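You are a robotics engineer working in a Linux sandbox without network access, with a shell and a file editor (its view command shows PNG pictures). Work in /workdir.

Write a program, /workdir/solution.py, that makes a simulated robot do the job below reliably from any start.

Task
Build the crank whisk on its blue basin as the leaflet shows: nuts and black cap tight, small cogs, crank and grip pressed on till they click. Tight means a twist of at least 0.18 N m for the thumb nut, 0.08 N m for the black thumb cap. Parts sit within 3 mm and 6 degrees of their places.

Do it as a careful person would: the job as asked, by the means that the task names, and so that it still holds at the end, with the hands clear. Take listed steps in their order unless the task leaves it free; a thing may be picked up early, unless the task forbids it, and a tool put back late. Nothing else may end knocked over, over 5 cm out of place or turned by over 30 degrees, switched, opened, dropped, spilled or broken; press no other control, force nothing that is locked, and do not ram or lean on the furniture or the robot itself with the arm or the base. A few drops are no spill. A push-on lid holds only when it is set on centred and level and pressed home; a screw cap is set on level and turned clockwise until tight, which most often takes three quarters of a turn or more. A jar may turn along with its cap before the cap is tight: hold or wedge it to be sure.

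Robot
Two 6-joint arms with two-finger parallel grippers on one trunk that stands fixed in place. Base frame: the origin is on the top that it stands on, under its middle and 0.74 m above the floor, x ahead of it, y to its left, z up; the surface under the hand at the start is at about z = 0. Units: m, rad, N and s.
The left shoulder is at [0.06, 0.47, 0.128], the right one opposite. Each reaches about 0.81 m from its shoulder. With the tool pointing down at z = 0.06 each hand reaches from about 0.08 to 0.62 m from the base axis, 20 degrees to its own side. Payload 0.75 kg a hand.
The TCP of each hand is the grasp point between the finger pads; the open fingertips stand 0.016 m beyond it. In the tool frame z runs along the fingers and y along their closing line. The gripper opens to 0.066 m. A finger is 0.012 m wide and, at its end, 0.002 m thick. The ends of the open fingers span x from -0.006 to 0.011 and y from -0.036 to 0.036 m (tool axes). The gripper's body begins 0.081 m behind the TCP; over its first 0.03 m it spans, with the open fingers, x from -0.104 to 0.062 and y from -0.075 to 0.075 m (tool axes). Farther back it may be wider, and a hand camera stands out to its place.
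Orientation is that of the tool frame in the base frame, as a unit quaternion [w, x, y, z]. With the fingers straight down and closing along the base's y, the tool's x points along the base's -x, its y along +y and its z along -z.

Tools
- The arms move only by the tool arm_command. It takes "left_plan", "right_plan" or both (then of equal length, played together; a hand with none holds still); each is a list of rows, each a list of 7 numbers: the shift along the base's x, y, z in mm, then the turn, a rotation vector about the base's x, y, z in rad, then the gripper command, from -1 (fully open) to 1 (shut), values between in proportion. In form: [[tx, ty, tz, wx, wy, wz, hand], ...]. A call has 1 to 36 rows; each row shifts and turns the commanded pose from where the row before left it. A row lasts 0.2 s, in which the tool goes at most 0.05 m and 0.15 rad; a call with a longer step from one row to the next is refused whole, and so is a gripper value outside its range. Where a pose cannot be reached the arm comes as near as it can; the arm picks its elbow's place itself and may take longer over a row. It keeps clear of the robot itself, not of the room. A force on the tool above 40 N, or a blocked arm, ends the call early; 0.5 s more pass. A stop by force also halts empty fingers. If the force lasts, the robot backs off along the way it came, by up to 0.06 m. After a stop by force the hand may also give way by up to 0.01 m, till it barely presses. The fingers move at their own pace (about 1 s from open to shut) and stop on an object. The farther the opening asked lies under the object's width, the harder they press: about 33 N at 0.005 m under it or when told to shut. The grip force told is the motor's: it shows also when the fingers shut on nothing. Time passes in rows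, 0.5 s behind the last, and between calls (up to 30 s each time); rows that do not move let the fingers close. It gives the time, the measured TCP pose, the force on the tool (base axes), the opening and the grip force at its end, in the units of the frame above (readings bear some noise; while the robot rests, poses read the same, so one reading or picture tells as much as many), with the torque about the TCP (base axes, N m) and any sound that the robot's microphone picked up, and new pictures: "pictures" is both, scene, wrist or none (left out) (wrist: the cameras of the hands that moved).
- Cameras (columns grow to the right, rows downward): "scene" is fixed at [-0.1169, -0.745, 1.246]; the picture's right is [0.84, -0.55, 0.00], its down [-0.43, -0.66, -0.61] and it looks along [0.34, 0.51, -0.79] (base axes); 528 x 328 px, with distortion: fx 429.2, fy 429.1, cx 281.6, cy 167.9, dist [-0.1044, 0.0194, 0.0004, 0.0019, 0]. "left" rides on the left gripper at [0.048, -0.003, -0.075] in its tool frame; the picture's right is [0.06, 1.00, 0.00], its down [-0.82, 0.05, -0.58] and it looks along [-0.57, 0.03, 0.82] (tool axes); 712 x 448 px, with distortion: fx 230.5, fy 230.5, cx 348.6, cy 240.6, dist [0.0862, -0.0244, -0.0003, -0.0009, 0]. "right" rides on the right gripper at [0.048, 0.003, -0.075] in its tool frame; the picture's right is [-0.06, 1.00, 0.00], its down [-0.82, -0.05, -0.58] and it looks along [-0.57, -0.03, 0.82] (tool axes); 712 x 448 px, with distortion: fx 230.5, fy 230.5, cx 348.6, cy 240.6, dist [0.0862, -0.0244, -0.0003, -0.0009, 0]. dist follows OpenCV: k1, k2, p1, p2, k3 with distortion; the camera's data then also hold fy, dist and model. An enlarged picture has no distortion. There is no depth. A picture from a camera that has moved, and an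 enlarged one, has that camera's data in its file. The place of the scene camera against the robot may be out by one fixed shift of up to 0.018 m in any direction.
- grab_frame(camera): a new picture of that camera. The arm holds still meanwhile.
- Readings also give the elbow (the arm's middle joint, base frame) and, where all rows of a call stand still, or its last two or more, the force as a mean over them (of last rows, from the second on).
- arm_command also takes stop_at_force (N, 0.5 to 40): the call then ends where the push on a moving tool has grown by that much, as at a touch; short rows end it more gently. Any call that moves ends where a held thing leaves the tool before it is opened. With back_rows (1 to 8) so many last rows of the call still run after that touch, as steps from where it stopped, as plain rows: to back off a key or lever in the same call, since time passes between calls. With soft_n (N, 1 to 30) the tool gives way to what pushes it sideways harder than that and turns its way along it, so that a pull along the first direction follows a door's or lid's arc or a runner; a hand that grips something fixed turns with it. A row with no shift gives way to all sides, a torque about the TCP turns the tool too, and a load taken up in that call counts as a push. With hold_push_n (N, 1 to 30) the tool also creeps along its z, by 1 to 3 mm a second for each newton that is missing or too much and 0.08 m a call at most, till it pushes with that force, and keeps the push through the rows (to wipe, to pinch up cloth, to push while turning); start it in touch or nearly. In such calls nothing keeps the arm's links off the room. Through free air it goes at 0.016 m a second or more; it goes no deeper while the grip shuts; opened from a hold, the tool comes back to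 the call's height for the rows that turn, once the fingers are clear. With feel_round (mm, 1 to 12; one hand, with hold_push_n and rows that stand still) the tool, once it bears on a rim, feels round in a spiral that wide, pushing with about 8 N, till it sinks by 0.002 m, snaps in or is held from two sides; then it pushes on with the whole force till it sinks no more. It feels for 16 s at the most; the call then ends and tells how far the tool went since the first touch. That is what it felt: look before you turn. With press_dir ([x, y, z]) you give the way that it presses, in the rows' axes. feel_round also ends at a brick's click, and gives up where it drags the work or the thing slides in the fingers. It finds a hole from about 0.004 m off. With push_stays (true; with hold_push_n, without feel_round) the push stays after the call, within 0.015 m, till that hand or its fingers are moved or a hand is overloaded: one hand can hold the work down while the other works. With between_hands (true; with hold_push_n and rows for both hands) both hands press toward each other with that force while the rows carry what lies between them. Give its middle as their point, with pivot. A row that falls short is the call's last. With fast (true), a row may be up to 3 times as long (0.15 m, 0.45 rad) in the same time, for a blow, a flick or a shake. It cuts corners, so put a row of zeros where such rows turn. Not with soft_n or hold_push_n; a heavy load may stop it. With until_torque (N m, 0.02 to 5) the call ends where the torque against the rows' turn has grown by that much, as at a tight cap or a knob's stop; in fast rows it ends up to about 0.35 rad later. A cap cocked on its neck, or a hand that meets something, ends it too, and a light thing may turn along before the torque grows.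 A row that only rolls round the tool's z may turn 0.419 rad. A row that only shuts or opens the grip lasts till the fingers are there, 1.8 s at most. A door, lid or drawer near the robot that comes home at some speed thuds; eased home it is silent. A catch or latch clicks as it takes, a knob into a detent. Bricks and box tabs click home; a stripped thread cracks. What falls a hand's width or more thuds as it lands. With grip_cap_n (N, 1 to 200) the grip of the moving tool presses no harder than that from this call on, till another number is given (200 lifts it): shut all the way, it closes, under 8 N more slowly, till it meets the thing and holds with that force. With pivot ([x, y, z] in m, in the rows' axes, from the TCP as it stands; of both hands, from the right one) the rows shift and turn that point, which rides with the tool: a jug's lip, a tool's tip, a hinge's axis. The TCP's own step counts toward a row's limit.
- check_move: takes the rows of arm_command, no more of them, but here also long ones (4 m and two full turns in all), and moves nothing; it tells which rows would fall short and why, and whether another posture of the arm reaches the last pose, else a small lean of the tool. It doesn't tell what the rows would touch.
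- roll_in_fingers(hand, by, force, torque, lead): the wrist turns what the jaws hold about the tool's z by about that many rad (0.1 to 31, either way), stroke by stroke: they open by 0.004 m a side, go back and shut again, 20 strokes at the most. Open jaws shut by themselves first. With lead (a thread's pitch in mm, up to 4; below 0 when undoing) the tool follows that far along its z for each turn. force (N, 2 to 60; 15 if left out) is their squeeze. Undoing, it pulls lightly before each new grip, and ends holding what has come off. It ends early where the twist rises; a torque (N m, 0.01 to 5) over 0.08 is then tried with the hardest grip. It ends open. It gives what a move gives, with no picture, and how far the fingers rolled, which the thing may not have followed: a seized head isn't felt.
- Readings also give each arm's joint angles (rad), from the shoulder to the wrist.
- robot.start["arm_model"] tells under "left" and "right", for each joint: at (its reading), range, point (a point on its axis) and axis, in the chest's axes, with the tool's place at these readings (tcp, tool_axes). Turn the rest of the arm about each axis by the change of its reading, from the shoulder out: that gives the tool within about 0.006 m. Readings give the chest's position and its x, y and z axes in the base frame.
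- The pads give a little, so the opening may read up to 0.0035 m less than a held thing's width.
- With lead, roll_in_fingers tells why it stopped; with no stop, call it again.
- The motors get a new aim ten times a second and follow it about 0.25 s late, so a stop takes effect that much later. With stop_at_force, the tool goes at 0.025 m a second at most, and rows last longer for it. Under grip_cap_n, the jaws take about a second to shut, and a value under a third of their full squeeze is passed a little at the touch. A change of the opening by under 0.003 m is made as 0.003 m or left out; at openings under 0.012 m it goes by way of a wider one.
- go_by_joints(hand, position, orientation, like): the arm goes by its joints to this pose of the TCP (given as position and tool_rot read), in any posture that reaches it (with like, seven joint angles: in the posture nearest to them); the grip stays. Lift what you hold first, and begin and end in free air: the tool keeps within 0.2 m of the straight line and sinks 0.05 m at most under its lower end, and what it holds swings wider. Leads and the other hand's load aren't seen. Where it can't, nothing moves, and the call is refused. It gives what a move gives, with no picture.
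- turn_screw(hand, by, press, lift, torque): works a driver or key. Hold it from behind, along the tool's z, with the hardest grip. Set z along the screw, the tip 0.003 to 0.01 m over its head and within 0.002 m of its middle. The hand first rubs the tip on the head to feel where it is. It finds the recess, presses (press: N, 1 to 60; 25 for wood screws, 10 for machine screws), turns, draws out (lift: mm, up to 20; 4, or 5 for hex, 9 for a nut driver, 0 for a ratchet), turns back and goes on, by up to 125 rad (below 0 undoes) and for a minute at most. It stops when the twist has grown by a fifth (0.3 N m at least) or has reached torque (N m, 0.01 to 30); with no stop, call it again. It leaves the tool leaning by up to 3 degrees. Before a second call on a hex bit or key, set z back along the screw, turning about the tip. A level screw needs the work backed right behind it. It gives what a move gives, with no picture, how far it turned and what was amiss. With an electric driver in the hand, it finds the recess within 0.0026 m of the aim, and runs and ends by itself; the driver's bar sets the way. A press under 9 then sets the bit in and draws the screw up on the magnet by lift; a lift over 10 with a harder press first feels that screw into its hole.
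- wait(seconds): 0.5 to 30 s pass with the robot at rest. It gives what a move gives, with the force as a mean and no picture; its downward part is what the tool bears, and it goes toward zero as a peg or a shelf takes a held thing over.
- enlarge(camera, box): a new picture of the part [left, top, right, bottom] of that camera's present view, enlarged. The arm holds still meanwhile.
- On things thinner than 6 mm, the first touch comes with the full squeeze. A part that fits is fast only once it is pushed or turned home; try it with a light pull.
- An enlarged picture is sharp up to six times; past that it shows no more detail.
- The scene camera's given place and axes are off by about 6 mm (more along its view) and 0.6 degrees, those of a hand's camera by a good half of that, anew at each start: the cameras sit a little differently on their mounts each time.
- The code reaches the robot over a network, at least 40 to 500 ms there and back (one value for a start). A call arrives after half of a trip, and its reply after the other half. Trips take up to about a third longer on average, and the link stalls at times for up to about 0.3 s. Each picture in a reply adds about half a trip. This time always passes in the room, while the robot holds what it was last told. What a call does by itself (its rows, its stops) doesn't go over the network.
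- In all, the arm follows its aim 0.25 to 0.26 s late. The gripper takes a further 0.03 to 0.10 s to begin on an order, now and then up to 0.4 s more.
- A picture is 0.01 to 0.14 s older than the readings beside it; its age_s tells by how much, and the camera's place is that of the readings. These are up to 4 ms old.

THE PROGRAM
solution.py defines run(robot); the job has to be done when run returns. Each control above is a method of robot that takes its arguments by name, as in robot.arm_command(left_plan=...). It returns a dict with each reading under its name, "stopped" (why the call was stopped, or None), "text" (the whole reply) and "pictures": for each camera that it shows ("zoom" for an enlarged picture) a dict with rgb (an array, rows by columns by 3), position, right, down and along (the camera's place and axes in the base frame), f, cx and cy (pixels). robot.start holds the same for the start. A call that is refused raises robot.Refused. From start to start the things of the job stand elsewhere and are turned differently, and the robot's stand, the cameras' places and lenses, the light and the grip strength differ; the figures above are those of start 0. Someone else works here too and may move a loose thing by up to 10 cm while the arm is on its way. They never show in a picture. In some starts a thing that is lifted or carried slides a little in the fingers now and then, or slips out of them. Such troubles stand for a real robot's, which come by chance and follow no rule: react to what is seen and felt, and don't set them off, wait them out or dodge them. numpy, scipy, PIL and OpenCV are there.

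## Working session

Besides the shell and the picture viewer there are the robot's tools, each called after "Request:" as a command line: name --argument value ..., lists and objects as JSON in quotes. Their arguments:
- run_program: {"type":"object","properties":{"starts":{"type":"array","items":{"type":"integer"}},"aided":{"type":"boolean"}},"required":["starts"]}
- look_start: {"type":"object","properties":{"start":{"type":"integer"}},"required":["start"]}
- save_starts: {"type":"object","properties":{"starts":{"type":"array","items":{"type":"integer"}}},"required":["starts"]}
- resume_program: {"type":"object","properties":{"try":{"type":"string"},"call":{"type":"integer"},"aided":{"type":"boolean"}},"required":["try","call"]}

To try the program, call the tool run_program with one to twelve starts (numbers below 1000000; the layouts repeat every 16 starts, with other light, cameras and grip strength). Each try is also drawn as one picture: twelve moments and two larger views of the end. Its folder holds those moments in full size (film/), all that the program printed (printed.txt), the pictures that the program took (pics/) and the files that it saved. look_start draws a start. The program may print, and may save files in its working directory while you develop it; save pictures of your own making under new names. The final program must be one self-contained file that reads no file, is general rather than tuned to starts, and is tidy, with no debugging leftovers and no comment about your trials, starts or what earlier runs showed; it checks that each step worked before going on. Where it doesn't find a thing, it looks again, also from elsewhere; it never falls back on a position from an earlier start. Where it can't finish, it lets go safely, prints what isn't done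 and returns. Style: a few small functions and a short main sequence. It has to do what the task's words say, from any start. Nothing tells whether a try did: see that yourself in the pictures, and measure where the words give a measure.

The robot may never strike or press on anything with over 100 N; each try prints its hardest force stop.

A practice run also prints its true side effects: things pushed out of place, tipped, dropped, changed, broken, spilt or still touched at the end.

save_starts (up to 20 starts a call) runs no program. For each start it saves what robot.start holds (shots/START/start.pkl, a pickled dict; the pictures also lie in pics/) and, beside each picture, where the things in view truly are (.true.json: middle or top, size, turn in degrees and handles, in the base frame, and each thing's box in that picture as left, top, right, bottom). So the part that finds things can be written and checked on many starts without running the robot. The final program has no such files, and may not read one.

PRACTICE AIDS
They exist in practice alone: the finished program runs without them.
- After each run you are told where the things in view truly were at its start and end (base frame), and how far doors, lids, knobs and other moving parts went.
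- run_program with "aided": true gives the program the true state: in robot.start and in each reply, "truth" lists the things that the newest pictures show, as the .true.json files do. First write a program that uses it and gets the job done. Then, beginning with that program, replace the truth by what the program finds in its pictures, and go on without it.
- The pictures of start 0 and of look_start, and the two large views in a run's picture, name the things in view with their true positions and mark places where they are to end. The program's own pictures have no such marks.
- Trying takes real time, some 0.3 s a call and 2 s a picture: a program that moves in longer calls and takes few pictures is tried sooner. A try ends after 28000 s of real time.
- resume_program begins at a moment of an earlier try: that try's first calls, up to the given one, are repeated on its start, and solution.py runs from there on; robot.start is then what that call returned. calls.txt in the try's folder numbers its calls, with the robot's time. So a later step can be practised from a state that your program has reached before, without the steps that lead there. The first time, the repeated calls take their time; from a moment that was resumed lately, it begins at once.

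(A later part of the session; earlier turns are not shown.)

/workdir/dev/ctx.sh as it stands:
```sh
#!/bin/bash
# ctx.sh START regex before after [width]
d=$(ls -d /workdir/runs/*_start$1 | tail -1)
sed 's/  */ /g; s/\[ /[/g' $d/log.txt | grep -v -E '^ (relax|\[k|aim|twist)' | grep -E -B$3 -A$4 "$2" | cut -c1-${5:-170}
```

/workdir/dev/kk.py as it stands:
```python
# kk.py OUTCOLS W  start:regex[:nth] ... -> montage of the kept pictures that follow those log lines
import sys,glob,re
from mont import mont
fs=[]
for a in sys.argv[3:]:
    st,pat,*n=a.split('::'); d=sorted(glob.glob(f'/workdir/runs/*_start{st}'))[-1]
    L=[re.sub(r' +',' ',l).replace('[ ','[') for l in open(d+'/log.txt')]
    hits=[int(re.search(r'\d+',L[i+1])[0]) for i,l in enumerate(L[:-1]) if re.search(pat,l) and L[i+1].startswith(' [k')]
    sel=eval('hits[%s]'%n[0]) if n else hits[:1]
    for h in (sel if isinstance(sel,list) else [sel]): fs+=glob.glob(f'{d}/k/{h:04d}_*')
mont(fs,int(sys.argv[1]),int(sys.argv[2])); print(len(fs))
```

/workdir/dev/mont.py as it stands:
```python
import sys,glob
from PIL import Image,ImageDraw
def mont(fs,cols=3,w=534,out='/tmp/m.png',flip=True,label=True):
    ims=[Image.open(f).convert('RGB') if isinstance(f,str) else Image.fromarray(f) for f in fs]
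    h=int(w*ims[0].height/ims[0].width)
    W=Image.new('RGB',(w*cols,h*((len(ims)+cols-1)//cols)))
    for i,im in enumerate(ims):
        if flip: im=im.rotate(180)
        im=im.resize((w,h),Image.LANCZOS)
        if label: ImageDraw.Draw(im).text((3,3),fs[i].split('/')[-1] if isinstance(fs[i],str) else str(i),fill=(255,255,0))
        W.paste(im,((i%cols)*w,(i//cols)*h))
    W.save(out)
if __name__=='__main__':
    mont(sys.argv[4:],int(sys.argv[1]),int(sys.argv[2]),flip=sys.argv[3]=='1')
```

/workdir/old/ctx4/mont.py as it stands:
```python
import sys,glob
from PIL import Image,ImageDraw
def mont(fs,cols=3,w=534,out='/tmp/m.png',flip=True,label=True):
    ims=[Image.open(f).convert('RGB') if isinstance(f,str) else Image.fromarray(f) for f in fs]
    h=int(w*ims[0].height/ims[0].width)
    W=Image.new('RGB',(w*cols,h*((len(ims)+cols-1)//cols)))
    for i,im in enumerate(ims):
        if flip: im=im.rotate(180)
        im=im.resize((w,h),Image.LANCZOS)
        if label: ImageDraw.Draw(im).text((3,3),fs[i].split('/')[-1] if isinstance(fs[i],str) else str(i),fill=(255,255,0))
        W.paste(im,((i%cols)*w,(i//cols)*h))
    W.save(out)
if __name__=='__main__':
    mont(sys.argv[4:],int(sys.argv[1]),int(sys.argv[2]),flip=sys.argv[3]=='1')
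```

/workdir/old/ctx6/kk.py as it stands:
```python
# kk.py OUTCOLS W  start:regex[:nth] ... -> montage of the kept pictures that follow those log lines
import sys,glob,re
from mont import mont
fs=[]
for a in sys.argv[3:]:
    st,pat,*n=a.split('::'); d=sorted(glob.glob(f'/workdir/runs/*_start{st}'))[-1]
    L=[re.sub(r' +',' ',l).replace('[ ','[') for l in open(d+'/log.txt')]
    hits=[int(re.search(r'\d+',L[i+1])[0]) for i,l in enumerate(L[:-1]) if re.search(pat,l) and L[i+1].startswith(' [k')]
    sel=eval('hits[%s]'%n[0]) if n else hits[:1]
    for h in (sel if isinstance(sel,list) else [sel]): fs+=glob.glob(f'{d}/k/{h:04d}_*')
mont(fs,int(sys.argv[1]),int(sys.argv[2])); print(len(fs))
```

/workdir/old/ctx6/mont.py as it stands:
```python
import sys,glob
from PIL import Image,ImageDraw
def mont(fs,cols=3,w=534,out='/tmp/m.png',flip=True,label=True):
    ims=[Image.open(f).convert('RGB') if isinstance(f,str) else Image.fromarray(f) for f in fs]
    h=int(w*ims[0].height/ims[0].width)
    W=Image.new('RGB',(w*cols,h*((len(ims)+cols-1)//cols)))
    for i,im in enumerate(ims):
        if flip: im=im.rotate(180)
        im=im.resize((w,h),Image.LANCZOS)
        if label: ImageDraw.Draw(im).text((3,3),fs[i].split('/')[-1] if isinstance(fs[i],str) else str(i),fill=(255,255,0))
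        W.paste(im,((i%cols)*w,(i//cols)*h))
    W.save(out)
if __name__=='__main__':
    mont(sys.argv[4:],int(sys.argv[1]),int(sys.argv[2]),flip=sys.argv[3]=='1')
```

```bash
cd /workdir; cat dev/arm.py dev/core.py dev/dbg.py
```

```text
from core import *  # DEV

# ---------------------------------------------------------------- the arms

UPPER, BEND, FORE, HAND = 305.85, .196, 300., 199.7
LIMITS = np.array([[-2.6, -1.7, .42, -2.3, .3, -2.85], [2.6, 1.15, 2.82, 2.3, 2.05, 2.85]])
PLAY = np.array([3, 17, 4, 2, 2, 2.5]) / 1000      # how far a moving joint trails its command
SAG = np.array([0, -18, 0, 0, -6, 0]) / 1000       # and how far the weight holds it off
SHOULDER, WRIST, ROLL = np.eye(6)[1], np.eye(6)[3:], np.eye(6)[5]
DOWN = np.diag([-1., 1, -1])
OPEN = 66
FINGER_TIP = [(-26.2, -16.5, 17.1, 4.1, 20.45), (16.1, -1.2, 8.8, -.15, 1.37), (16.1, 3.8, 3.8, .6, .6)]
FINGER_HULL = [(-70, -33, 31, 6, 52), (-52, -27, 30, 5, 50), (-42, -23, 27, 4, 45), (-30, -19, 20, 3.4, 24),
               (16.8, -1.7, 9.4, -.7, 2), (16.8, 3.8, 3.8, .6, .6)]

def forward(q):
    """Tool pose, from the shoulder, at these joint angles."""
    q = np.moveaxis(q, -1, 0)
    upper, fore = about(Z, q[0]) @ about(Y, np.array([q[1] + BEND, q[1] + q[2]]))
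    tool = fore @ about(Z, q[3]) @ about(Y, q[4]) @ about(Z, q[5])
    return pose(upper @ Z * UPPER + fore @ Z * FORE + tool @ Z * HAND, tool)

def inverse(T):
    """Joint angles for this tool pose; out of reach, those of the all but stretched arm."""
    x, y, z = np.moveaxis(T[..., :3, 3] - T[..., :3, 2] * HAND, -1, 0)
    d, waist, rise = np.minimum(norm([x, y, z], axis=0), 603), np.arctan2(y, x), np.arctan2(np.hypot(x, y), z)
    a, b = (np.arccos(np.clip((u * u + d * d - v * v) / (2 * u * d), -1, 1)) for u, v in ((UPPER, FORE), (FORE, UPPER)))
    M = about(Y, -rise - b) @ about(Z, -waist) @ T[..., :3, :3]
    return np.stack([waist, rise - a - BEND, a + b + BEND, np.arctan2(M[..., 1, 2], M[..., 0, 2]),
                     np.arccos(np.clip(M[..., 2, 2], -1, 1)), np.arctan2(M[..., 2, 1], -M[..., 2, 0])], -1)

def standoff(q):
    """How far the wrist stays from over the waist, and the hand from the arm's own foot."""
    wrist, palm = np.moveaxis((forward(q) @ np.array([[0, 0, -HAND, 1], [-10, 0, -72, 1]]).T)[..., :3, :], -1, 0)
    return np.minimum(norm(wrist[..., :2], axis=-1) - 90, norm(palm + 84 * Z, axis=-1) - 195)

PARKED = inverse(pose([210, 0, 190], about(Y, -.15) @ DOWN))

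def jaws(width, sections):
    """Rings of the two fingers, from sections (z, x0, x1, y0, y1) of one that is shut."""
    one = np.array([[(x0, y0, z), (x1, y0, z), (x1, y1, z), (x0, y1, z)] for z, x0, x1, y0, y1 in sections])
    one = one + Y * width / 2
    return one, (one * [1, -1, 1])[:, ::-1]

def camera_pose(picture):
    axes = np.array([picture['right'], picture['down'], picture['along']]).T
    return pose(1000 * np.array(picture['position']), Rotation.from_matrix(axes).as_matrix())

class Arm:
    """One arm with its hand camera. Poses are those in the room: the readings, corrected by what it has seen."""
    DOUBT = np.r_[50, 50, 10, .015, .015, .1, .01, .01, [.04] * 3, [4] * 3, [.007] * 3]

    def __init__(self, robot, side):
        self.robot, self.side = robot, side
        self.shoulder = pose(1000 * (np.array(robot.start['arm_model'][side]['point'][1]) + robot.start['chest position']))
        self.pads = pose(Y * (-1.1 if side == 'left' else 1.1))       # the middle of the jaws in the tool frame
        self.lens = robot.start['pictures'][side]
        self.base, self.sightings = self.shoulder, []
        self.errors = np.zeros(17)                                    # of the base, five joints and the camera's mount
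        self.opening, self.play, self.clicked = OPEN, np.zeros(6), False
        self.part = self.held = None                                  # what it carries, and its pose in the hand
        self.read(robot.start)
        self.order, self.sure = self.q + SAG, False                   # the joint angles that it was last told
        self.mount = inv(self.shoulder @ forward(self.q)) @ camera_pose(self.lens)

    def read(self, reply):
        w, x, y, z = reply[self.side + '_tool_rot']
        T = pose(1000 * np.array(reply[self.side + '_position']), Rotation.from_quat([x, y, z, w]).as_matrix())
        self.reply, self.q, self.width = reply, inverse(inv(self.shoulder) @ T), 1000 * reply[self.side + '_width']
        if self.part:
            self.part.T = self.tool() @ self.held
        return reply

    def flange(self, q, errors):
        return nudge(self.base, errors[:6]) @ forward(q + np.r_[0, errors[6:11]])

    def tool(self, q=None):
        return self.flange(self.q if q is None else q, self.errors) @ self.pads

    def camera(self, q, errors):
        return self.flange(q, errors) @ nudge(self.mount, errors[11:])

    def joints(self, T):
        return inverse(inv(nudge(self.base, self.errors[:6])) @ T @ inv(self.pads)) - np.r_[0, self.errors[6:11]]

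    def heading(self, P):
        x, y = np.moveaxis(P - self.base[:3, 3] - self.errors[:3], -1, 0)[:2]
        return np.arctan2(y, x)

    def lever(self, T):
        return norm((T[:3, 3] - self.base[:3, 3])[:2])

    def facing(self, P, distance, lean, swing=0., roll=0.):
        """Tool pose at which the camera sees P from that distance, clear of the fingers."""
        R = about(Z, self.heading(P) + swing) @ about(Y, -np.asarray(lean)) @ DOWN @ about(Z, roll + swing)
        return pose(P - R @ (self.mount[:3, 3] + distance * unit(Z - .1 * X)), R)

    def slack(self, T):
        """How far (rad) the joints stay from their limits at T."""
        q = self.joints(T)
        return np.minimum(q - LIMITS[0], LIMITS[1] - q).min(-1)

    def send(self, orders, **options):
        """Give the arm these joint angles, one a row. Tells whether it went through them all."""
        T = forward(np.array([self.order, *orders]))
        plan = [[*map(float, row), max(-1., 1 - 2 * float(self.opening) / OPEN)] for row in gap(T[1:], T[:-1])]
        reply = self.read(self.robot.arm_command(**{self.side + '_plan': plan}, **options))
        if extra(reply): log('    >>', reply['t'], extra(reply))  # DEV
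        self.order = orders[-1]
        self.clicked |= 'snap' in reply['text'] or 'click' in reply['text']
        if reply['stopped'] or 'out of reach' in reply['text'] or 'hold_push_n' in options:
            self.order, self.sure, self.play = self.q + SAG, False, np.zeros(6)
        if self.part and 'left the tool' in reply['text']:
            raise Failed(f'the {self.part.kind.name} has slipped out')
        return not reply['stopped']

    def relax(self):
        """Tell the arm to stand where it stands. That ends any push, and what it was last told is known again."""
        self.order, self.play = np.clip(self.q + SAG, *LIMITS + [[-.1], [.1]]), np.zeros(6)
        T = self.shoulder @ forward(self.order)
        with suppress(self.robot.Refused):
            self.read(self.robot.go_by_joints(hand=self.side, position=(T[:3, 3] / 1000).tolist(),
                                              orientation=np.roll(Rotation.from_matrix(T[:3, :3]).as_quat(), 1).tolist()))
            self.sure = True
        log('    relax', (self.order - self.q) * 1000, extra(self.reply))  # DEV

    def stay(self, rows=1, **options):
        return self.send([self.order] * rows, **options)

    def follow(self, path, speed=1., **options):
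        """Go through these joint angles, each joint led by its play. Tells whether it went unhindered."""
        if not self.sure:
            self.relax()
        orders, reached = [self.order], self.q
        for q in path:
            moves = abs(q - reached) > .0012
            step, play = (q - reached) * moves, np.where(moves, np.sign(q - reached), self.play)
            orders += [*np.linspace(orders[-1], orders[-1] + step + PLAY * (play - self.play), int(abs(step).max() / .1) + 2)[1:]]
            reached, self.play = reached + step, play
        orders = np.array(orders)
        steps = gap(forward(orders[1:]), forward(orders[:-1]))
        most = .135 if np.ptp(orders[:, :5], axis=0).any() else .4
        rows = np.r_[0, np.cumsum(np.maximum(norm(steps[:, :3], axis=1) / 44, norm(steps[:, 3:], axis=1) / most) + 1e-6)]
        marks = np.linspace(0, rows[-1], int(rows[-1] / speed) + 2)[1:]
        orders = np.stack([np.interp(marks, rows, joint) for joint in orders.T], 1)
        return all(self.send(orders[k:k + 36], **options) for k in range(0, len(orders), 36))

    def slide(self, T, speed=.5, **options):
        """Go straight to T."""
        n = int(norm(gap(T, self.tool()) * [1, 1, 1, 200, 200, 200]) / 25) + 2
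        return self.follow(self.joints(between(self.tool(), T, n)[1:]), speed, **options)

    def park(self):
        self.follow(np.linspace(self.q, PARKED, 8))

    def set_jaws(self, width):
        self.opening = min(width, OPEN)
        self.stay()

    def settle(self):
        self.read(self.robot.wait(seconds=.5))

    def look(self, P, screens=()):
        """An enlarged picture that holds the points P."""
        C = apply(inv(self.camera(self.q, self.errors)), P)
        ray = C[:, :2] / np.maximum(C[:, 2:], 1)
        r2 = np.minimum((ray ** 2).sum(1, keepdims=True), 2)
        k1, k2 = self.lens['dist'][:2]
        uv = ray * (1 + k1 * r2 + k2 * r2 ** 2) * self.lens['f'] + [self.lens['cx'], self.lens['cy']]
        full = np.array(self.lens['rgb'].shape[1::-1])
        low, high = np.clip([uv.min(0), uv.max(0)], 0, full)
        size = full * np.clip(((high - low) / full).max(), 1 / 6, 1)
        corner = np.clip((low + high - size) / 2, 0, full - size)
        picture = self.robot.enlarge(camera=self.side, box=np.r_[corner, corner + size].astype(int).tolist())['pictures']['zoom']
        view = View(picture['rgb'], picture['f'], (picture['cx'], picture['cy']), self.camera(self.q, self.errors),
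                    [(Shape(*jaws(self.width, FINGER_HULL), spacing=20), self.tool()), *screens])
        view.q = self.q
        return view

    def calibrate(self, view, seen, known, H):
        """Learn from a view in which a thing seems to be at `seen` and is at `known` (None: it is the fingers)."""
        noise = np.diag(np.r_[[.3] * 3, [.002] * 3] ** 2)
        weight = np.linalg.cholesky(inv(inv(H + np.diag([1e-4] * 3 + [1] * 3)) + noise)).T
        self.sightings.append((view.q, view.T, seen, self.pads if known is None else known, weight, known is None))
        q, eyes, seen, known, weight, in_hand = map(np.array, zip(*self.sightings))

        def misfit(errors):
            things = np.where(in_hand[:, None, None], self.flange(q, errors) @ known, known)
            off = gap(eyes @ inv(self.camera(q, errors)) @ things, seen)
            return np.r_[(weight @ off[..., None]).ravel(), errors / self.DOUBT]

        for _ in range(3):
            r = misfit(self.errors)
            J = np.stack([misfit(self.errors + e * 1e-3) - r for e in np.diag(self.DOUBT)], 1) * 1e3
            trust = np.r_[np.repeat(1 / (1 + (r[:-17].reshape(-1, 6) ** 2).mean(1) / 25), 6), np.ones(17)]
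            self.errors = self.errors - self.DOUBT * np.linalg.solve(J.T @ (J * trust[:, None]), J.T @ (r * trust))
        self.last_misfit = np.sqrt((r[:-17].reshape(-1, 6) ** 2).mean(1))  # DEV
"""Lengths are in mm."""
from contextlib import suppress
from functools import lru_cache

import cv2
import numpy as np
from numpy.linalg import inv, norm
from scipy.sparse.csgraph import dijkstra
from scipy.spatial import ConvexHull, cKDTree
from scipy.spatial.transform import Rotation

X, Y, Z = np.eye(3)
from dbg import *  # DEV
cv2.setNumThreads(1)

class Failed(Exception):
    """A step that did not work."""

# ---------------------------------------------------------------- poses

def unit(v):
    return v / np.maximum(norm(v, axis=-1, keepdims=True), 1e-12)

def turn(rotvec):
    v = np.array(rotvec, float)
    return Rotation.from_rotvec(v.reshape(-1, 3)).as_matrix().reshape(v.shape + (3,))

def about(axis, angle):
    return turn(np.multiply.outer(angle, axis))

def pose(p=(0, 0, 0), R=np.eye(3)):
    T = np.zeros(np.broadcast_shapes(np.shape(p)[:-1], R.shape[:-2]) + (4, 4))
    T[..., :3, :3], T[..., :3, 3], T[..., 3, 3] = R, p, 1
    return T

def apply(T, P):
    return np.asarray(P) @ np.swapaxes(T[..., :3, :3], -1, -2) + (T[:, None, :3, 3] if T.ndim > 2 else T[:3, 3])

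def nudge(T, step):
    """T shifted by step[:3] and turned about its own origin by step[3:]."""
    return pose(T[..., :3, 3] + step[..., :3], turn(step[..., 3:]) @ T[..., :3, :3])

def raised(T, by):
    return pose(np.multiply.outer(by, Z)) @ T

def gap(A, B):
    """The step that nudges B to A."""
    R = A[..., :3, :3] @ np.swapaxes(B[..., :3, :3], -1, -2)
    twist = Rotation.from_matrix(R.reshape(-1, 3, 3)).as_rotvec().reshape(R.shape[:-1])
    return np.concatenate([A[..., :3, 3] - B[..., :3, 3], twist], -1)

def between(A, B, n):
    return nudge(A, np.linspace(0, gap(B, A), n))

def best_few(places, scores, n, apart):
    """Indices of the highest scores whose places lie apart."""
    chosen, scores = [], scores.copy()
    while len(chosen) < n and scores.max() > -np.inf:
        chosen.append(scores.argmax())
        scores[norm(places - places[chosen[-1]], axis=1) < apart] = -np.inf
    return chosen

def cheapest(places, toll, start, goal):
    """The cheapest way from cell to cell of a table of places, at this toll for each mm: its rows and columns."""
    cells, P = np.indices(toll.shape).reshape(2, -1).T, places.reshape(-1, 3)
    fares = (abs(cells[:, None] - cells).max(2) == 1) * (norm(P[:, None] - P, axis=2) + 1) * (toll.ravel() + toll.reshape(-1, 1))
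    way, goal = [np.ravel_multi_index(start, toll.shape)], np.ravel_multi_index(goal, toll.shape)
    onward = dijkstra(fares, indices=goal, return_predecessors=True)[1]
    while way[-1] != goal:
        way.append(onward[way[-1]])
    return tuple(cells[way].T)

# ---------------------------------------------------------------- shapes

def ring(r, z, x=0, y=0, n=32):
    a = np.arange(n) * 2 * np.pi / n
    return np.c_[x + r * np.cos(a), y + r * np.sin(a), np.full(n, z)]

def lathe(*profile, x=0, y=0, n=32):
    """Rings of a turned body; the profile (r, z) runs out, up and in."""
    return np.array([ring(r, z, x, y, n) for r, z in profile])

def prism(corners, *heights):
    edge = np.array(corners, float)
    middle = np.tile(edge.mean(0), (len(edge), 1))
    rings = [(middle, heights[0]), *((edge, z) for z in heights), (middle, heights[-1])]
    return np.array([np.c_[c, np.full(len(c), z)] for c, z in rings])

def box(x0, x1, y0, y1, z0, z1):
    return prism([(x0, y0), (x1, y0), (x1, y1), (x0, y1)], z0, z1)

def star(count, *marks):
    """Corners of a toothed wheel; marks are (part of the pitch, radius)."""
    return [r * about(Z, 2 * np.pi * (k + part) / count)[:2, 0] for k in range(count) for part, r in marks]

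def hole(r, z, x=0, y=0, under=False):
    return lathe((r, z), (0, z), x=x, y=y)[::-1 if under else 1]

def wire(r, *bends):
    """A round wire through these points (x, z)."""
    P = np.array([(x, 0, z) for x, z in bends])
    out = np.cross(Y, unit(np.gradient(P, axis=0)))
    return P[:, None] + ring(r, 0, n=11)[:, :2] @ np.stack([out, np.tile(Y, (len(P), 1))], 1)

class Shape:
    """Bodies given as stacks of rings; keeps their faces and points along their edges."""
    def __init__(self, *bodies, spacing=1.5):
        quads, edges = [], []
        for g in bodies:
            nxt = np.roll(g, -1, 1)
            q = np.stack([g[:-1], nxt[:-1], nxt[1:], g[1:]], 2)
            n = unit(np.cross(q[:, :, 2] - q[:, :, 0], q[:, :, 3] - q[:, :, 1]))
            quads.append(np.concatenate([q, n[:, :, None]], 2).reshape(-1, 5, 3))
            rim = np.stack([g, nxt, np.r_[n[:1], n], np.r_[n, n[-1:]]], 2)
            side = np.stack([g[:-1], g[1:], np.roll(n, 1, 1), n], 2)
            open_end = np.zeros(rim.shape[:2], bool)
            open_end[[0, -1]] = True
            for e, sharp in ((rim, open_end), (side, False)):
                sharp = sharp | ((e[:, :, 2] * e[:, :, 3]).sum(-1) < .8)
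                edges.append(np.c_[e.reshape(-1, 12), sharp.ravel()])
        quads, edges = np.concatenate(quads), np.concatenate(edges)
        self.faces, self.normals = quads[:, :4], quads[:, 4]
        run = edges[:, 3:6] - edges[:, :3]
        ends = np.cumsum(norm(run, axis=1))
        marks = np.arange(spacing / 2, ends[-1], spacing)
        k = np.searchsorted(ends, marks)
        self.along = unit(run[k])
        self.points = edges[k, 3:6] - self.along * (ends[k] - marks)[:, None]
        self.n1, self.n2, self.sharp = edges[k, 6:9], edges[k, 9:12], edges[k, 12] > 0
        self.edge_of, self.raw, self.frac = k, edges, 1 - (ends[k] - marks) / norm(run[k], axis=1)  # DEV

    def hides(self, eye, P, margin=.7):
        """Which of the points P the shape hides from the eye."""
        Q = self.faces - eye
        height = (self.normals * Q[:, 0]).sum(1)
        front = height < 0
        Q, rays = Q[front], P - eye
        walls = np.cross(Q, np.roll(Q, -1, 1))
        inside = np.ones((len(P), len(Q)), bool)
        for k in range(4):
            inside &= rays @ walls[:, k].T <= 1e-6
        short = rays * (1 - margin / norm(rays, axis=1, keepdims=True))
        return (inside & (short @ self.normals[front].T < height[front])).any(1)

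    def outline(self, eye):
        """Indices of the points that lie on a contour or a crease that faces the eye."""
        to_eye = eye - self.points
        a, b = (to_eye * self.n1).sum(1) > 0, (to_eye * self.n2).sum(1) > 0
        return np.flatnonzero((a != b) | (self.sharp & a))

# ---------------------------------------------------------------- pictures

def pyramid(image):
    levels = [image]
    for _ in range(4):
        levels.append(cv2.pyrDown(levels[-1]))
    return levels

def disc(radius):
    return cv2.getStructuringElement(cv2.MORPH_ELLIPSE, (2 * int(radius) + 1,) * 2)

class View:
    """A picture without distortion, and the pose of its camera."""
    def __init__(self, rgb, f, centre, T, screens=()):
        self.rgb, self.f, self.centre, self.T, self.screens = rgb, f, np.array(centre), T, list(screens)
        log = np.log(rgb.astype(np.float32) + 12)
        mix = np.float32([[.33, .34, .33], [1, -1, 0], [.4, .4, -.8]])
        self.levels, self.grain = pyramid(cv2.transform(log, mix)), None

    def pixels(self, P):
        C = apply(inv(self.T), P)
        return C[..., :2] / np.maximum(C[..., 2:], 1) * self.f + self.centre

    def inside(self, uv, margin=3):
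        return ((uv > margin) & (uv < np.array(self.rgb.shape[1::-1]) - margin)).all(-1)

    def ground(self, uv, z):
        """Where the rays through these pixels come down to the height z."""
        rays = np.concatenate([(uv - self.centre) / self.f, np.ones_like(uv[..., :1])], -1) @ self.T[:3, :3].T
        return self.T[:3, 3] + rays * ((z - self.T[2, 3]) / np.minimum(rays[..., 2], -.01))[..., None]

    def covered(self, things, margin):
        """Mask of the pixels within a margin of these (shape, pose)."""
        mask = np.zeros(self.rgb.shape[:2], np.uint8)
        for shape, T in things:
            for face in np.int32(self.pixels(apply(T, shape.faces.reshape(-1, 3)))).reshape(-1, 4, 2):
                cv2.fillConvexPoly(mask, face, 1)
        return cv2.dilate(mask, disc(margin)) > 0

    def edges(self, shape, T, most=400):
        """Points and directions of the edges of the shape at T that show in this picture."""
        eye = apply(inv(T), self.T[:3, 3])
        k = shape.outline(eye)
        k = k[self.inside(self.pixels(apply(T, shape.points[k])))]
        length = np.cumsum(norm(np.cross(shape.along[k], unit(shape.points[k] - eye)), axis=1))
        k = k[np.diff(np.floor(length / max(1, len(k) / most / 2)), prepend=0) > 0]
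        k = k[~shape.hides(eye, shape.points[k])]
        for other, at in self.screens:
            k = k[~other.hides(apply(inv(at), self.T[:3, 3]), apply(inv(at) @ T, shape.points[k]))]
        self.last_k = k  # DEV
        return apply(T, shape.points[k]), shape.along[k] @ T[:3, :3].T

    def match(self, P, D, level):
        """How well each set of edge points P with directions D lies along the picture's edges."""
        if P.shape[-2] < 10:
            return np.full(P.shape[:-2], -1.)
        if not self.grain:
            gx, gy = (cv2.Sobel(self.levels[0], -1, *d, scale=.25) for d in ((1, 0), (0, 1)))
            xx, yy, xy = (gx * gx).sum(2), (gy * gy).sum(2), (gx * gy).sum(2)
            self.grain = pyramid(np.dstack([yy - xx, -2 * xy]) / (xx + yy + .12 ** 2)[..., None])
        uv = self.pixels(P)
        u, v = np.moveaxis(unit(self.pixels(P + .1 * D) - uv), -1, 0)
        g = cv2.remap(self.grain[level], np.float32(uv / 2 ** level), None, cv2.INTER_LINEAR)
        return (g[..., 0] * (u * u - v * v) + g[..., 1] * 2 * u * v).mean(-1)

    def profile(self, P, D, level, reach):
        """Where edges lie across the model's edges, and how these offsets follow a shift of P.

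        Gives offsets (pixels of that level), their strengths and the gradient of the offset."""
        uv, scale = self.pixels(P), 2 ** level
        along = unit(self.pixels(P + .1 * D) - uv)
        across = along[:, ::-1] * [1, -1]
        steps = np.arange(-reach - 2, reach + 3)
        line = uv[:, None] / scale + steps[:, None] * across[:, None]
        colour = sum(cv2.remap(self.levels[level], np.float32(line + t * along[:, None]), None,
                               cv2.INTER_LINEAR, borderMode=cv2.BORDER_REPLICATE) for t in (-3, -1.5, 0, 1.5, 3)) / 5
        g = norm(colour[:, 2:] - colour[:, :-2], axis=2)
        before, here, after = g[:, :-2], g[:, 1:-1], g[:, 2:]
        peak = (here > before) & (here >= after)
        offsets = steps[2:-2] + peak * .5 * (after - before) / np.maximum(2 * here - before - after, 1e-6)
        strength = peak * here ** 2 / (here ** 2 + .08 ** 2)
        shift = np.stack([((self.pixels(P + .01 * e) - uv) * across).sum(1) for e in np.eye(3)], 1) * 100 / scale
        return offsets, strength, shift

def fit(shape, T, views, reach, prior=None, rounds=2):
    """Pose of the shape near T whose edges lie on those in the views.

    reach: how far off (mm) the edges may be at first. prior(T): residuals that the pose has to keep small.
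    Gives the pose, the share of the edges found, and the information matrix of the pose."""
    scale = [v.f / norm(T[:3, 3] - v.T[:3, 3]) for v in views]
    top = max(0, min(4, int(np.ceil(np.log2(reach * max(scale) / 7)))))
    score, H = 0, np.zeros((6, 6))
    for level in [*range(top, 0, -1), *[0] * rounds]:
        rows = []
        for v, s in zip(views, scale):
            P, D = v.edges(shape, T)
            if len(P):
                offsets, strength, shift = v.profile(P, D, max(0, level - int(np.log2(max(scale) / s))), 7)
                rows.append((offsets, strength, np.c_[shift, np.cross(P - T[:3, 3], shift)]))
        if not rows:
            return T, 0, H
        offsets, strength, J = map(np.concatenate, zip(*rows))
        r0, Jp = np.zeros(0), np.zeros((0, 6))
        if prior:
            r0 = prior(T)
            Jp = np.stack([(prior(nudge(T, e * 1e-4)) - r0) * 1e4 for e in np.eye(6)], 1)
        step = np.zeros(6)
        for width in (4, 3, 2.2, 1.6, 1.2, 1) if level == top else (2.5, 1.8, 1.3, 1, 1):
            for _ in range(2):
                w = strength * np.exp(-.5 * ((offsets - (J @ step)[:, None]) / width) ** 2)
                total = w.sum(1)
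                target, trust = (w * offsets).sum(1) / (total + 1e-9), total / (total + .25) / 12
                H = J.T @ (J * trust[:, None])
                damp = np.diag([1e-3] * 3 + [3] * 3)
                step = np.linalg.solve(H + Jp.T @ Jp + damp, J.T @ (trust * target) - Jp.T @ r0)
        T, score = nudge(T, step), w.max(1).mean()
    return T, score, H
import numpy as np, cv2, pickle, os, traceback
np.set_printoptions(precision=2, suppress=True, linewidth=220)
STATE = dict(n=0, robot=None, quiet=False)
def log(*a):
    if STATE['quiet']: return
    with open('log.txt', 'a') as f: print(*[round(x, 3) if isinstance(x, (float, np.floating)) else x for x in a], file=f)
def overlay(v, items):
    im = v.rgb.copy()
    for it, c in zip(items, [(0, 255, 0), (255, 0, 255), (0, 255, 255), (255, 255, 0)] * 9):
        P, D = v.edges(it[0], it[1], most=1500)
        u = np.round(v.pixels(P)).astype(int)
        im[u[:, 1], u[:, 0]] = c
    return im
def keep(v, items, tag):
    if STATE['quiet']: return
    STATE['n'] += 1
    os.makedirs('k', exist_ok=True)
    cv2.imwrite(f"k/{STATE['n']:04d}_{tag}.jpg", overlay(v, items)[:, :, ::-1], [cv2.IMWRITE_JPEG_QUALITY, 90])
    log(f"   [k{STATE['n']}]")
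def pack(v, **k):
    return dict(png=cv2.imencode('.png', v.rgb)[1], f=v.f, centre=v.centre, T=v.T, q=getattr(v, 'q', None), tool=v.screens[0][1] if v.screens else None, **k)
NAMES = {'whisk bridge': 'bridge', 'wire beater': 'beater', 'splash guard': 'guard', 'drive cog': 'drive', 'cog housing': 'housing', 'small cog': 'cog', 'thumb nut': 'nut', 'crank arm': 'crank', 'black thumb cap': 'cap', 'crank grip': 'grip'}
def truths(robot):
    """name, centre in the room's frame, record"""
    T = robot.start['truth']; b = [t for t in T if 'basin' in t['name']][0]
    a = np.radians(b['yaw'] + 90); R = np.array([[np.cos(a), np.sin(a), 0], [-np.sin(a), np.cos(a), 0], [0, 0, 1]])
    return [(NAMES[t['name']], R @ (np.array(t['centre']) - np.array(b['centre']) * [1, 1, 0]) * 1000, t) for t in T if t['name'] in NAMES]
def extra(r):
    import re
    return ' | '.join(l for l in r['text'].split('\n') if not re.match(r'(left_|right_|chest |t: |(left|right) joints allow|truth|stops so far[^|]*N$|$)', l))[:500]
def room_frame(truth):
    b = [t for t in truth if 'basin' in t['name']][0]
    a = np.radians(b['yaw'] + 90); T = np.eye(4)
    T[:3, :3] = [[np.cos(a), -np.sin(a), 0], [np.sin(a), np.cos(a), 0], [0, 0, 1]]; T[:2, 3] = np.array(b['centre'][:2]) * 1000
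    return T
KNAME = {'bridge': 'whisk bridge', 'beater': 'wire beater', 'guard': 'splash guard', 'drive cog': 'drive cog', 'housing': 'cog housing', 'small cog': 'small cog', 'thumb nut': 'thumb nut', 'crank': 'crank arm', 'thumb cap': 'black thumb cap', 'grip': 'crank grip', 'basin': 'eared whisking basin'}
def truth_of(arm, kind, T):
    tr = STATE.get('truth')
    if not tr or 'room' not in STATE: return ''
    c = T[:3, :3] @ kind.middle + T[:3, 3]; Ri = np.linalg.inv(STATE['room'])
    C = [(Ri[:3, :3] @ (np.array(t['centre']) * 1000) + Ri[:3, 3], t) for t in tr if t['name'] == KNAME[kind.name]]
    if not C: return ''
    p, t = min(C, key=lambda e: np.linalg.norm(e[0] - c))
    return f"| err {c - p} tilt {np.degrees(np.arccos(np.clip(T[2, 2], -1, 1))):.1f}/{t['tilt']} yaw {t['yaw']}"
class Spy:
    """counts calls, keeps the newest truth"""
    def __init__(self, robot, n=0):
        self.r, self.start, self.Refused, self.n, self.t = robot, robot.start, robot.Refused, n, robot.start.get('t', 0)
    def __getattr__(self, name):
        f = getattr(self.r, name)
        def call(**k):
            self.n += 1
            r = f(**k)
            self.t = r.get('t', self.t)
            if r.get('truth'): STATE['truth'] = r['truth']
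            return r
        return call
def checkpoint(shop, tag):
    spy = shop.arms[0].robot
    if 'start_truth' in STATE and 'room' not in STATE: STATE['room'] = room_frame(STATE['start_truth'])
    r = spy.wait(seconds=.5)
    arms = [{k: v for k, v in a.__dict__.items() if k not in ('robot', 'reply', 'part', 'lens')} for a in shop.arms]
    os.makedirs('ck', exist_ok=True)
    pickle.dump(dict(arms=arms, lens=[dict(a.lens, rgb=np.zeros(a.lens['rgb'].shape[:2] + (0,))) for a in shop.arms], lead=shop.lead,
                     parts=[(p.kind.name, {k: v for k, v in p.__dict__.items() if k != 'kind'}) for p in shop.parts], room=STATE.get('room'), n=spy.n),
                open(f"ck/{r['t']:.1f}_{spy.n}.pkl", 'wb'))
    log(f'== CK {tag} call {spy.n} t {r["t"]}')
def unpickle(f, g, spy=None):
    d = pickle.load(open(f, 'rb')); kinds = {k.name: k for k in g.values() if isinstance(k, g['Kind'])}
    shop = g['Shop'].__new__(g['Shop']); shop.arms, shop.parts, shop.lead, shop.chance = [], [], d['lead'], 0
    for ad, lens in zip(d['arms'], d['lens']):
        a = g['Arm'].__new__(g['Arm']); a.__dict__.update(ad); a.robot, a.part, a.lens, a.clicked = spy, None, lens, False; shop.arms.append(a)
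        if spy: a.read(spy.start)
    for n, pd in d['parts']:
        p = g['Part'].__new__(g['Part']); p.__dict__.update(pd); p.kind = kinds[n]; shop.parts.append(p)
    shop.basin, shop.leaflet = shop.parts[:2]; shop.basin.fast = True
    if spy: shop.mishaps = g['Failed'], spy.Refused, ValueError, cv2.error
    if d['room'] is not None: STATE['room'] = d['room']
    if spy: spy.n = d['n']
    return shop
def restore(robot, g):
    import glob
    s = robot.start
    if s.get('t', 0) < 1: return None
    st = os.getcwd().split('_')[-1]
    fs = sorted(glob.glob(f"/workdir/runs/*_{st}/ck/*.pkl"), key=lambda f: (round(abs(float(os.path.basename(f).split('_')[0]) - s['t']), 1), -os.path.getmtime(f)))
    log('restored', fs[0], s['t'])
    return unpickle(fs[0], g, Spy(robot))
```

```bash
cd /workdir; dev/ctx.sh 95 'FAILED install' 14 10 200 | head -40; echo; dev/ctx.sh 88 "FAILED install Failed\('the housing" 14 8 200 | head -30
```

```text
 seated [-0.01 -0.42 0.16 0.08 -0.08 0. ] basin [0.61 0.43 -1.18]
== CK done drive cog call 827 t 1073.3
INSTALL housing [0. 0. 10.]
 route housing 1.013 direct 1.013 right take 0.37 put 0.643 left 0.0 G [0. 0.26 -0.97] 56 to [0.61 0.43 117.54] [0. 0. 1.]
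 travel right [75.48 -378.33 80.58] spare 5.0 top 223.442
 see housing 0.89 at [83.23 -372.83 12.63] moved [-0.95 -0.37 0.01 0.14 -0.13 -0.02] | err [-1.29 -0.21 0.53] tilt 0.2/0 yaw 34.0
 see housing 0.9 at [83.07 -372.69 12.65] moved [-0.16 0.14 0.02 0.18 -0.18 -0.02] | err [-1.49 -0.11 0.55] tilt 0.2/0 yaw 34.0
 width 54.7 32.8 held0 [6.86 -0.61 27.4 ]
 see housing 0.83 at [79.62 -373.51 42.01] moved [-0.32 -0.09 0.76 -0.57 -0.5 -0.13] | err [-1.95 -0.72 0.91] tilt 0.7/0 yaw 34.0
 held [6.97 -0.5 26.58] [-0.25 0.01 -0.97] width 54.7
 travel right [0.42 0.55 223.02] spare 2.708 top 229.796
 see housing 0.79 at [-0.75 0.97 196.04] moved [-0.17 -0.11 -0.02 -0.07 0.65 -0.02] | err [-1.54 -1.06 0.94] tilt 0.7/1 yaw 88.0
 held [7.09 -0.33 26.58] [-0.25 -0. -0.97] width 54.7
 see whisk 0 at [0.61 0.43 0.04] moved [0. 0. 0. 0. 0. 0.] | err [-0.41 1.41 -0.06] tilt 0.0/0 yaw -92.0
FAILED install Failed('the whisk is not where it was') 1093.6 call 845 
 travel right [13.78 -100.52 305.12] spare 5.0 top 305.116
 see whisk 0.18 at [-40.53 -212.53 0.24] moved [-41.15 -212.97 0.2 0.03 -0.01 41.45] | err [-41.55 -211.58 0.14] tilt 0.0/0 yaw -92.0
FAILED install Failed('the whisk is not to be seen') 1104.6 call 852 
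 travel right [-4.51 -74.35 315.08] spare 14.597 top 381.272
 see whisk 0.11 at [123.2 -183.74 0.16] moved [122.59 -184.17 0.13 0.02 -0.02 -78.39] | err [122.16 -182.76 0.06] tilt 0.0/0 yaw -92.0
FAILED install Failed('the whisk is not to be seen') 1112.8 call 859 
 travel right [-33.08 -69.82 314.15] spare 5.0 top 382.034
 see whisk 0.15 at [-45.76 -186.94 0.56] moved [-46.37 -187.37 0.52 0.06 -0.05 38.26] | err [-46.8 -186.03 0.46] tilt 0.1/0 yaw -92.0
FAILED install Failed('the whisk is not to be seen') 1127.9 call 866 
 travel right [-50.33 -62.63 313.11] spare 17.37 top 388.889
 see whisk 0.12 at [-48.83 -183.73 1.12] moved [-49.44 -184.16 1.09 -0.03 -0.06 42.36] | err [-49.92 -182.73 1.02] tilt 0.1/0 yaw -92.0
FAILED install Failed('the whisk is not to be seen') 1135.8 call 873 
 travel right [-50.33 -62.63 313.11] spare 20.203 top 381.671
 see whisk 0.12 at [-49.63 -183.55 0.27] moved [-50.24 -183.98 0.23 -0.01 -0.04 45.84] | err [-50.68 -182.56 0.17] tilt 0.0/0 yaw -92.0
FAILED install Failed('the whisk is not to be seen') 1143.7 call 880 
 travel right [-80.28 -32.19 310.95] spare 5.0 top 385.903
 see whisk 0.16 at [168.33 -206.15 -0.06] moved [167.72 -206.59 -0.1 -0.02 -0.05 54.64] | err [167.25 -205.18 -0.16] tilt 0.1/0 yaw -92.0
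FAILED install Failed('the whisk is not to be seen') 1158.5 call 887 
 travel right [-65.24 -51.44 312.17] spare 5.0 top 381.913
 see whisk 0.12 at [-87.12 -170.08 -0.19] moved [-87.73 -170.51 -0.23 0.01 0.02 44.25] | err [-88.11 -169.1 -0.29] tilt 0.0/0 yaw -92.0
FAILED install Failed('the whisk is not to be seen') 1173.5 call 894 
GAVE UP Traceback (most recent call last):
 File "solution.py", line 19, in run
 persist(shop, install, kind, seat)
 ~~~~~~~^^^^^^^^^^^^^^^^^^^^^^^^^^^

 see whisk 0.55 at [-0.31 -4.08 -0.13] moved [-0.62 0.42 -0.33 0.24 0.4 0.3 ] | err [0.11 -0.32 -0.23] tilt 0.5/0 yaw -92.0
 see drive cog 0.81 at [0.49 -5.01 117.89] moved [0.05 -0.49 0.52 -0.01 -0.07 -0.45] | err [-0.54 -0.01 0.89] tilt 0.1/0 yaw -8.0
 seated [0.05 -0.49 0.52 -0.01 -0.07 -0. ] basin [0.44 -4.52 -2.11]
== CK done drive cog call 966 t 1379.2
INSTALL housing [0. 0. 10.]
 route housing 1.03 direct 1.03 right take 0.379 put 0.651 left 0.0 G [0. 0.38 -0.92] 56 to [0.44 -4.52 117.37] [0. 0. 1.]
 travel right [115.31 -466.12 78.59] spare 3.806 top 218.975
 see housing 0.84 at [117.59 -474.77 11.78] moved [0.39 -2.37 1.15 -0.49 0.84 -0.46] | err [-0.3 -0.89 1.51] tilt 8.8/9 yaw -85.0
 see housing 0.85 at [117.61 -474.59 11.62] moved [0.02 0.18 -0.15 0.06 -0.03 -0.06] | err [-0.29 -0.72 1.36] tilt 8.8/9 yaw -85.0
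 width 55.0 33.0 held0 [9.06 0.53 26.57]
 see housing 0.81 at [116.49 -475. 40.85] moved [-0.99 -0.4 0.07 -0.22 0.22 -0.07] | err [-0.31 -1.17 1.57] tilt 9.0/10 yaw -86.0
 held [8.73 -0.49 26.56] [-0.37 0.01 -0.93] width 55.0
 travel right [0.18 -6.37 223.27] spare -0.095 top 233.618
 see housing 0.39 at [1.99 -4.3 198.63] moved [-0.74 -0.05 0.4 -1.76 -2.78 -1.62] | err [-1.7 -3.88 3.51] tilt 3.3/1 yaw 88.0
FAILED install Failed('the housing has slipped') 1406.5 call 983 
 travel right [-38.47 -60.7 316.69] spare 5.0 top 316.691
 see whisk 0.37 at [116.7 -234.16 0.48] moved [116.26 -229.64 0.61 -0.02 0.01 -1.19] | err [116.71 -230.14 0.38] tilt 0.0/0 yaw -92.0
FAILED install Failed('the whisk is not to be seen') 1417.3 call 990 
 travel right [-80.71 -34.99 310.81] spare 8.445 top 395.245
 see whisk 0.33 at [103.86 -221.1 -0.17] moved [103.42 -216.58 -0.04 0.06 -0.01 1.59] | err [103.86 -217.16 -0.27] tilt 0.1/0 yaw -92.0
FAILED install Failed('the whisk is not to be seen') 1426.6 call 997 
 travel right [-36.61 -72.63 313.93] spare 5.0 top 391.313
 see whisk 0.14 at [-32.63 -204.63 -1.47] moved [-33.07 -200.11 -1.34 -0. 0.06 -0.87] | err [-32.57 -200.62 -1.57] tilt 0.1/0 yaw -92.0
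```

```bash
cd /workdir; grep -n -A1 "see housing\|see whisk 0 \|see whisk 0.18" runs/037_start95/log.txt | grep -o "\[k[0-9]*\]" | tr '\n' ' '; echo; grep -n -A1 "see housing\|see whisk 0.37" runs/037_start88/log.txt | grep -o "\[k[0-9]*\]" | tr '\n' ' '; dev/py dev/kk.py 2 712 '95::see housing 0.79' '95::see whisk 0 at' '95::see whisk 0.18' '88::see housing 0.39'
```

```text
[k190] [k191] [k192] [k193] [k194] [k195] 
[k206] [k207] [k208] [k209] [k210] 4
```

View /tmp/m.png

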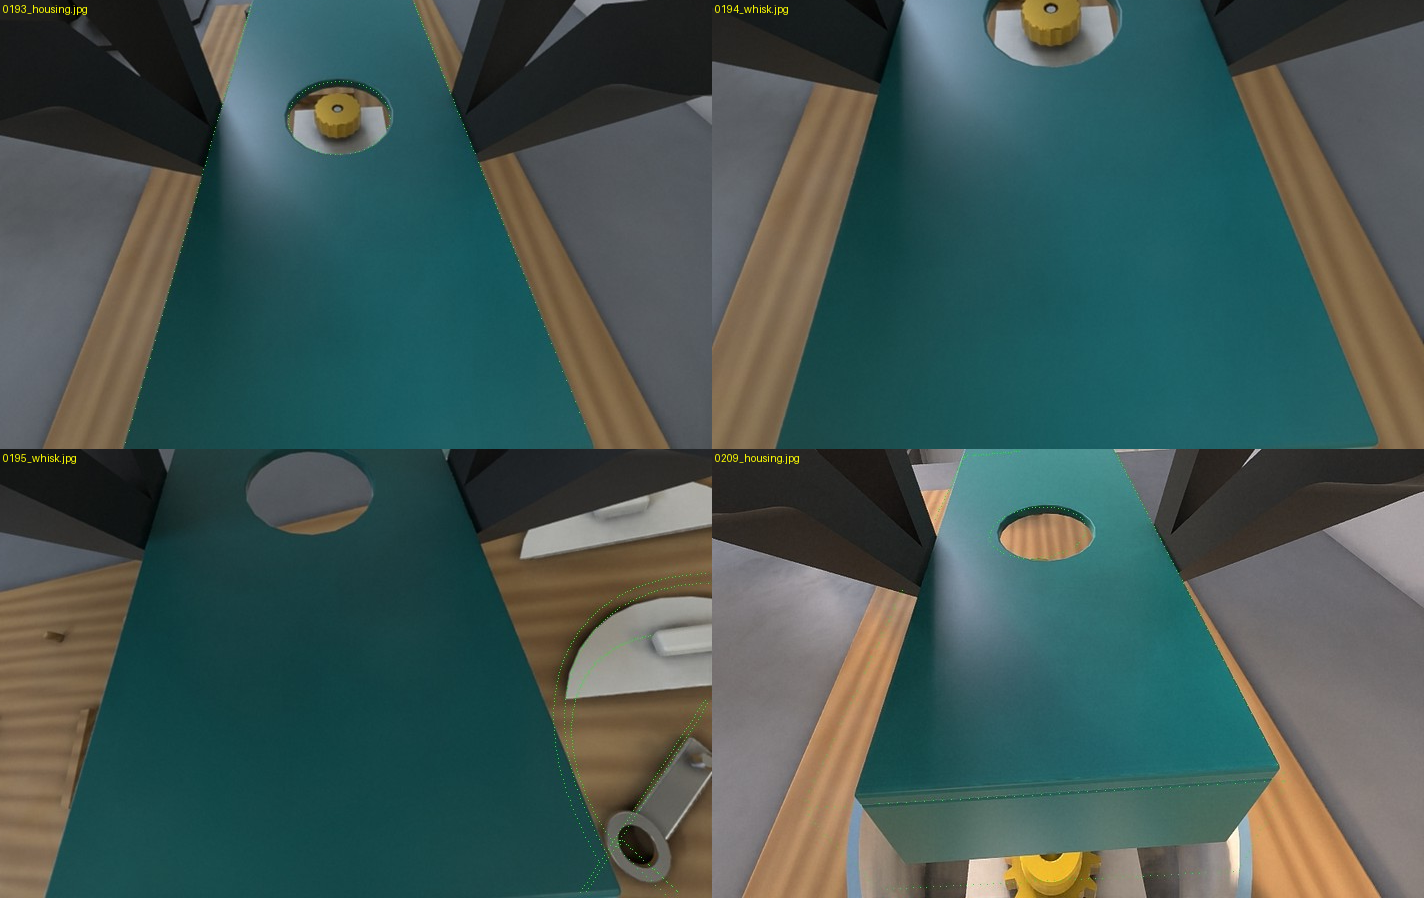

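```bash
cd /workdir; for d in runs/03[2-7]_*; do f=$d/log.txt; [ -f $f ] || continue; awk -v d=$d '/INSTALL housing/{on=1} /INSTALL crank/{on=0} on&&/route housing/{s=$0; sub(/.*G \[/,"",s); sub(/\].*/,"",s); printf "%s %s G %s:", d, $6, s} on&&/see whisk/{e=$0; sub(/.*err /,"",e); sub(/ tilt.*/,"",e); printf " %s%s", $3, e} on&&/ lower /{n++; if($2>c)c=$2} END{print " lower",n,"catch",c}' $f | tr -s ' ' | cut -c1-220; done | grep G
```

```text
runs/032_start48 right G 0. 0.38 -0.92: 0.89[-0.22 -0.09 -0.15] 0.78[-0.27 -0.19 0.07] 0.77[-0.35 -0.22 -0.26] 0.6[-0.39 0.52 -0.27] lower 40 catch 8
runs/032_start58 right G -0. -0.38 -0.92: 0.88[ 0.5 -0.34 -0.22] 0.81[ 0.27 0.26 -0.24] 0.82[ 0.8 -0.91 -0.41] 0.66[ 1.24 -0.35 -0.63] lower 55 catch 8
runs/032_start60 right G -0. -0.13 -0.99: 0.87[ 0.84 -0.59 -0.12] 0.83[ 0.43 -0.48 0.11] 0.72[ 0.23 -0.42 -0.28] lower 9 catch 
runs/034_start49 right G 0. 0.38 -0.92: 0.72[-0.01 0.6 -0.37] 0.81[0.32 0.37 0.1 ] 0.64[-0.33 0.87 -1.07] lower 10 catch 
runs/034_start50 right G -0. -0.5 -0.87: 0.91[ 0.07 -0.12 -0.31] 0.78[ 0.36 -0.56 -0.39] 0.68[ 0.38 -1.2 0.04] lower 10 catch 
runs/034_start52 right G 0. 0.38 -0.92: 0.95[-0.13 -0.35 -0.1 ] 0.78[ 0.23 -0.5 0.13] 0.61[-0.06 -0.54 -0.46] lower 20 catch 4
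runs/034_start53 right G -0. -0.38 -0.92: 0.89[-0.39 -0.29 -0.3 ] 0.85[ 0.04 0.29 -0.08] 0.76[-0.27 0.4 -1.29] lower 8 catch 
runs/034_start54 right G -0. -0.26 -0.97: 0.8[ 1.63 0.84 -0.38] 0.82[ 1.72 0.06 -0.23] 0.78[ 1.42 -0.02 -0.21] lower 8 catch 
 0.55[ 0.69 -0.05 -0. ]runs/035_start71 right G 0. 0.13 -0.99: 0.84[-0.39 0.25 -0.66] 0.78[-0.44 0.31 -0.68] 0.52[-0.62 0.76 -0.47] 0.58[0.72 0.14 0.23] lower 17 catch 3
 0.54[1.02 0.88 0.1 ]runs/035_start72 right G 0. 0.38 -0.92: 0.67[-1.08 -0.02 -0.26] 0.81[-0.98 0.3 -0.48] 0.54[-1.43 0.62 -0.11] 0.59[-0.16 0.78 -0.24] lower 7 catch 
 0.75[ 0.55 0.36 -0.61]runs/035_start73 right G -0. -0.26 -0.97: 0.92[ 0.78 0.08 -0.35] 0.86[ 1.01 0.01 -0.44] 0.66[ 0.93 -0.04 -0.57] 0.64[ 0.23 0.25 -0.5 ] lower 8 catch 
 0.62[-0.13 1.07 0.3 ]runs/035_start75 right G -0. -0.26 -0.97: 0.81[ 0.72 0.64 -0.35] 0.85[ 0.9 -0.57 -0.21] 0.66[ 0.5 -0.12 -0.49] 0.57[ 0.29 0.89 -0.07] lower 10 catch 1
 0.81[ 0.3 -0.1 -0.07]runs/035_start77 right G 0. 0.13 -0.99: 0.74[-0.06 -0.39 -0.44] 0.75[-0.15 -0.16 -0.14] 0.63[-0.21 -0.41 -0.61] 0.64[0.6 0.49 0.13] lower 8 catch 
runs/037_start81 right G 0. 0.38 -0.92: 0.57[-0.13 -0.51 -0.16] 0.77[-0.11 -0.55 -0.18] 0.57[-0.38 -0.43 -0.24] lower 9 catch 
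runs/037_start82 right G -0. -0.5 -0.87: 0.91[ 0.93 -0.11 0.06] 0.88[0.87 0.36 0.08] 0.85[0.99 0.1 0.03] lower 8 catch 
runs/037_start88 right G 0. 0.38 -0.92: 0.37[ 116.71 -230.14 0.38] 0.33[ 103.86 -217.16 -0.27] 0.14[ -32.57 -200.62 -1.57] 0.18[ 0.13 0.83 -0.85] 0.24[-4.17 -0.25 -0.81] 0.19[-13.47 7.61 0.26] 0.21[-93.86 245.32 -0.46] l
runs/037_start89 right G -0. -0.26 -0.97: 0.78[ 0.54 0.74 -0.58] 0.84[ 0.84 0.08 -0.72] 0.76[ 0.56 -0.05 -0.58] lower 7 catch 
runs/037_start94 right G 0. 0.26 -0.97: 0.73[ 0.3 0.02 -0.39] 0.75[-0.03 -0.15 0.17] 0.61[0.21 0.56 0.74] lower 10 catch 
runs/037_start95 right G 0. 0.26 -0.97: 0[-0.41 1.41 -0.06] 0.18[ -41.55 -211.58 0.14] 0.11[ 122.16 -182.76 0.06] 0.15[ -46.8 -186.03 0.46] 0.12[ -49.92 -182.73 1.02] 0.12[ -50.68 -182.56 0.17] 0.16[ 167.25 -205.18 -0.16
```

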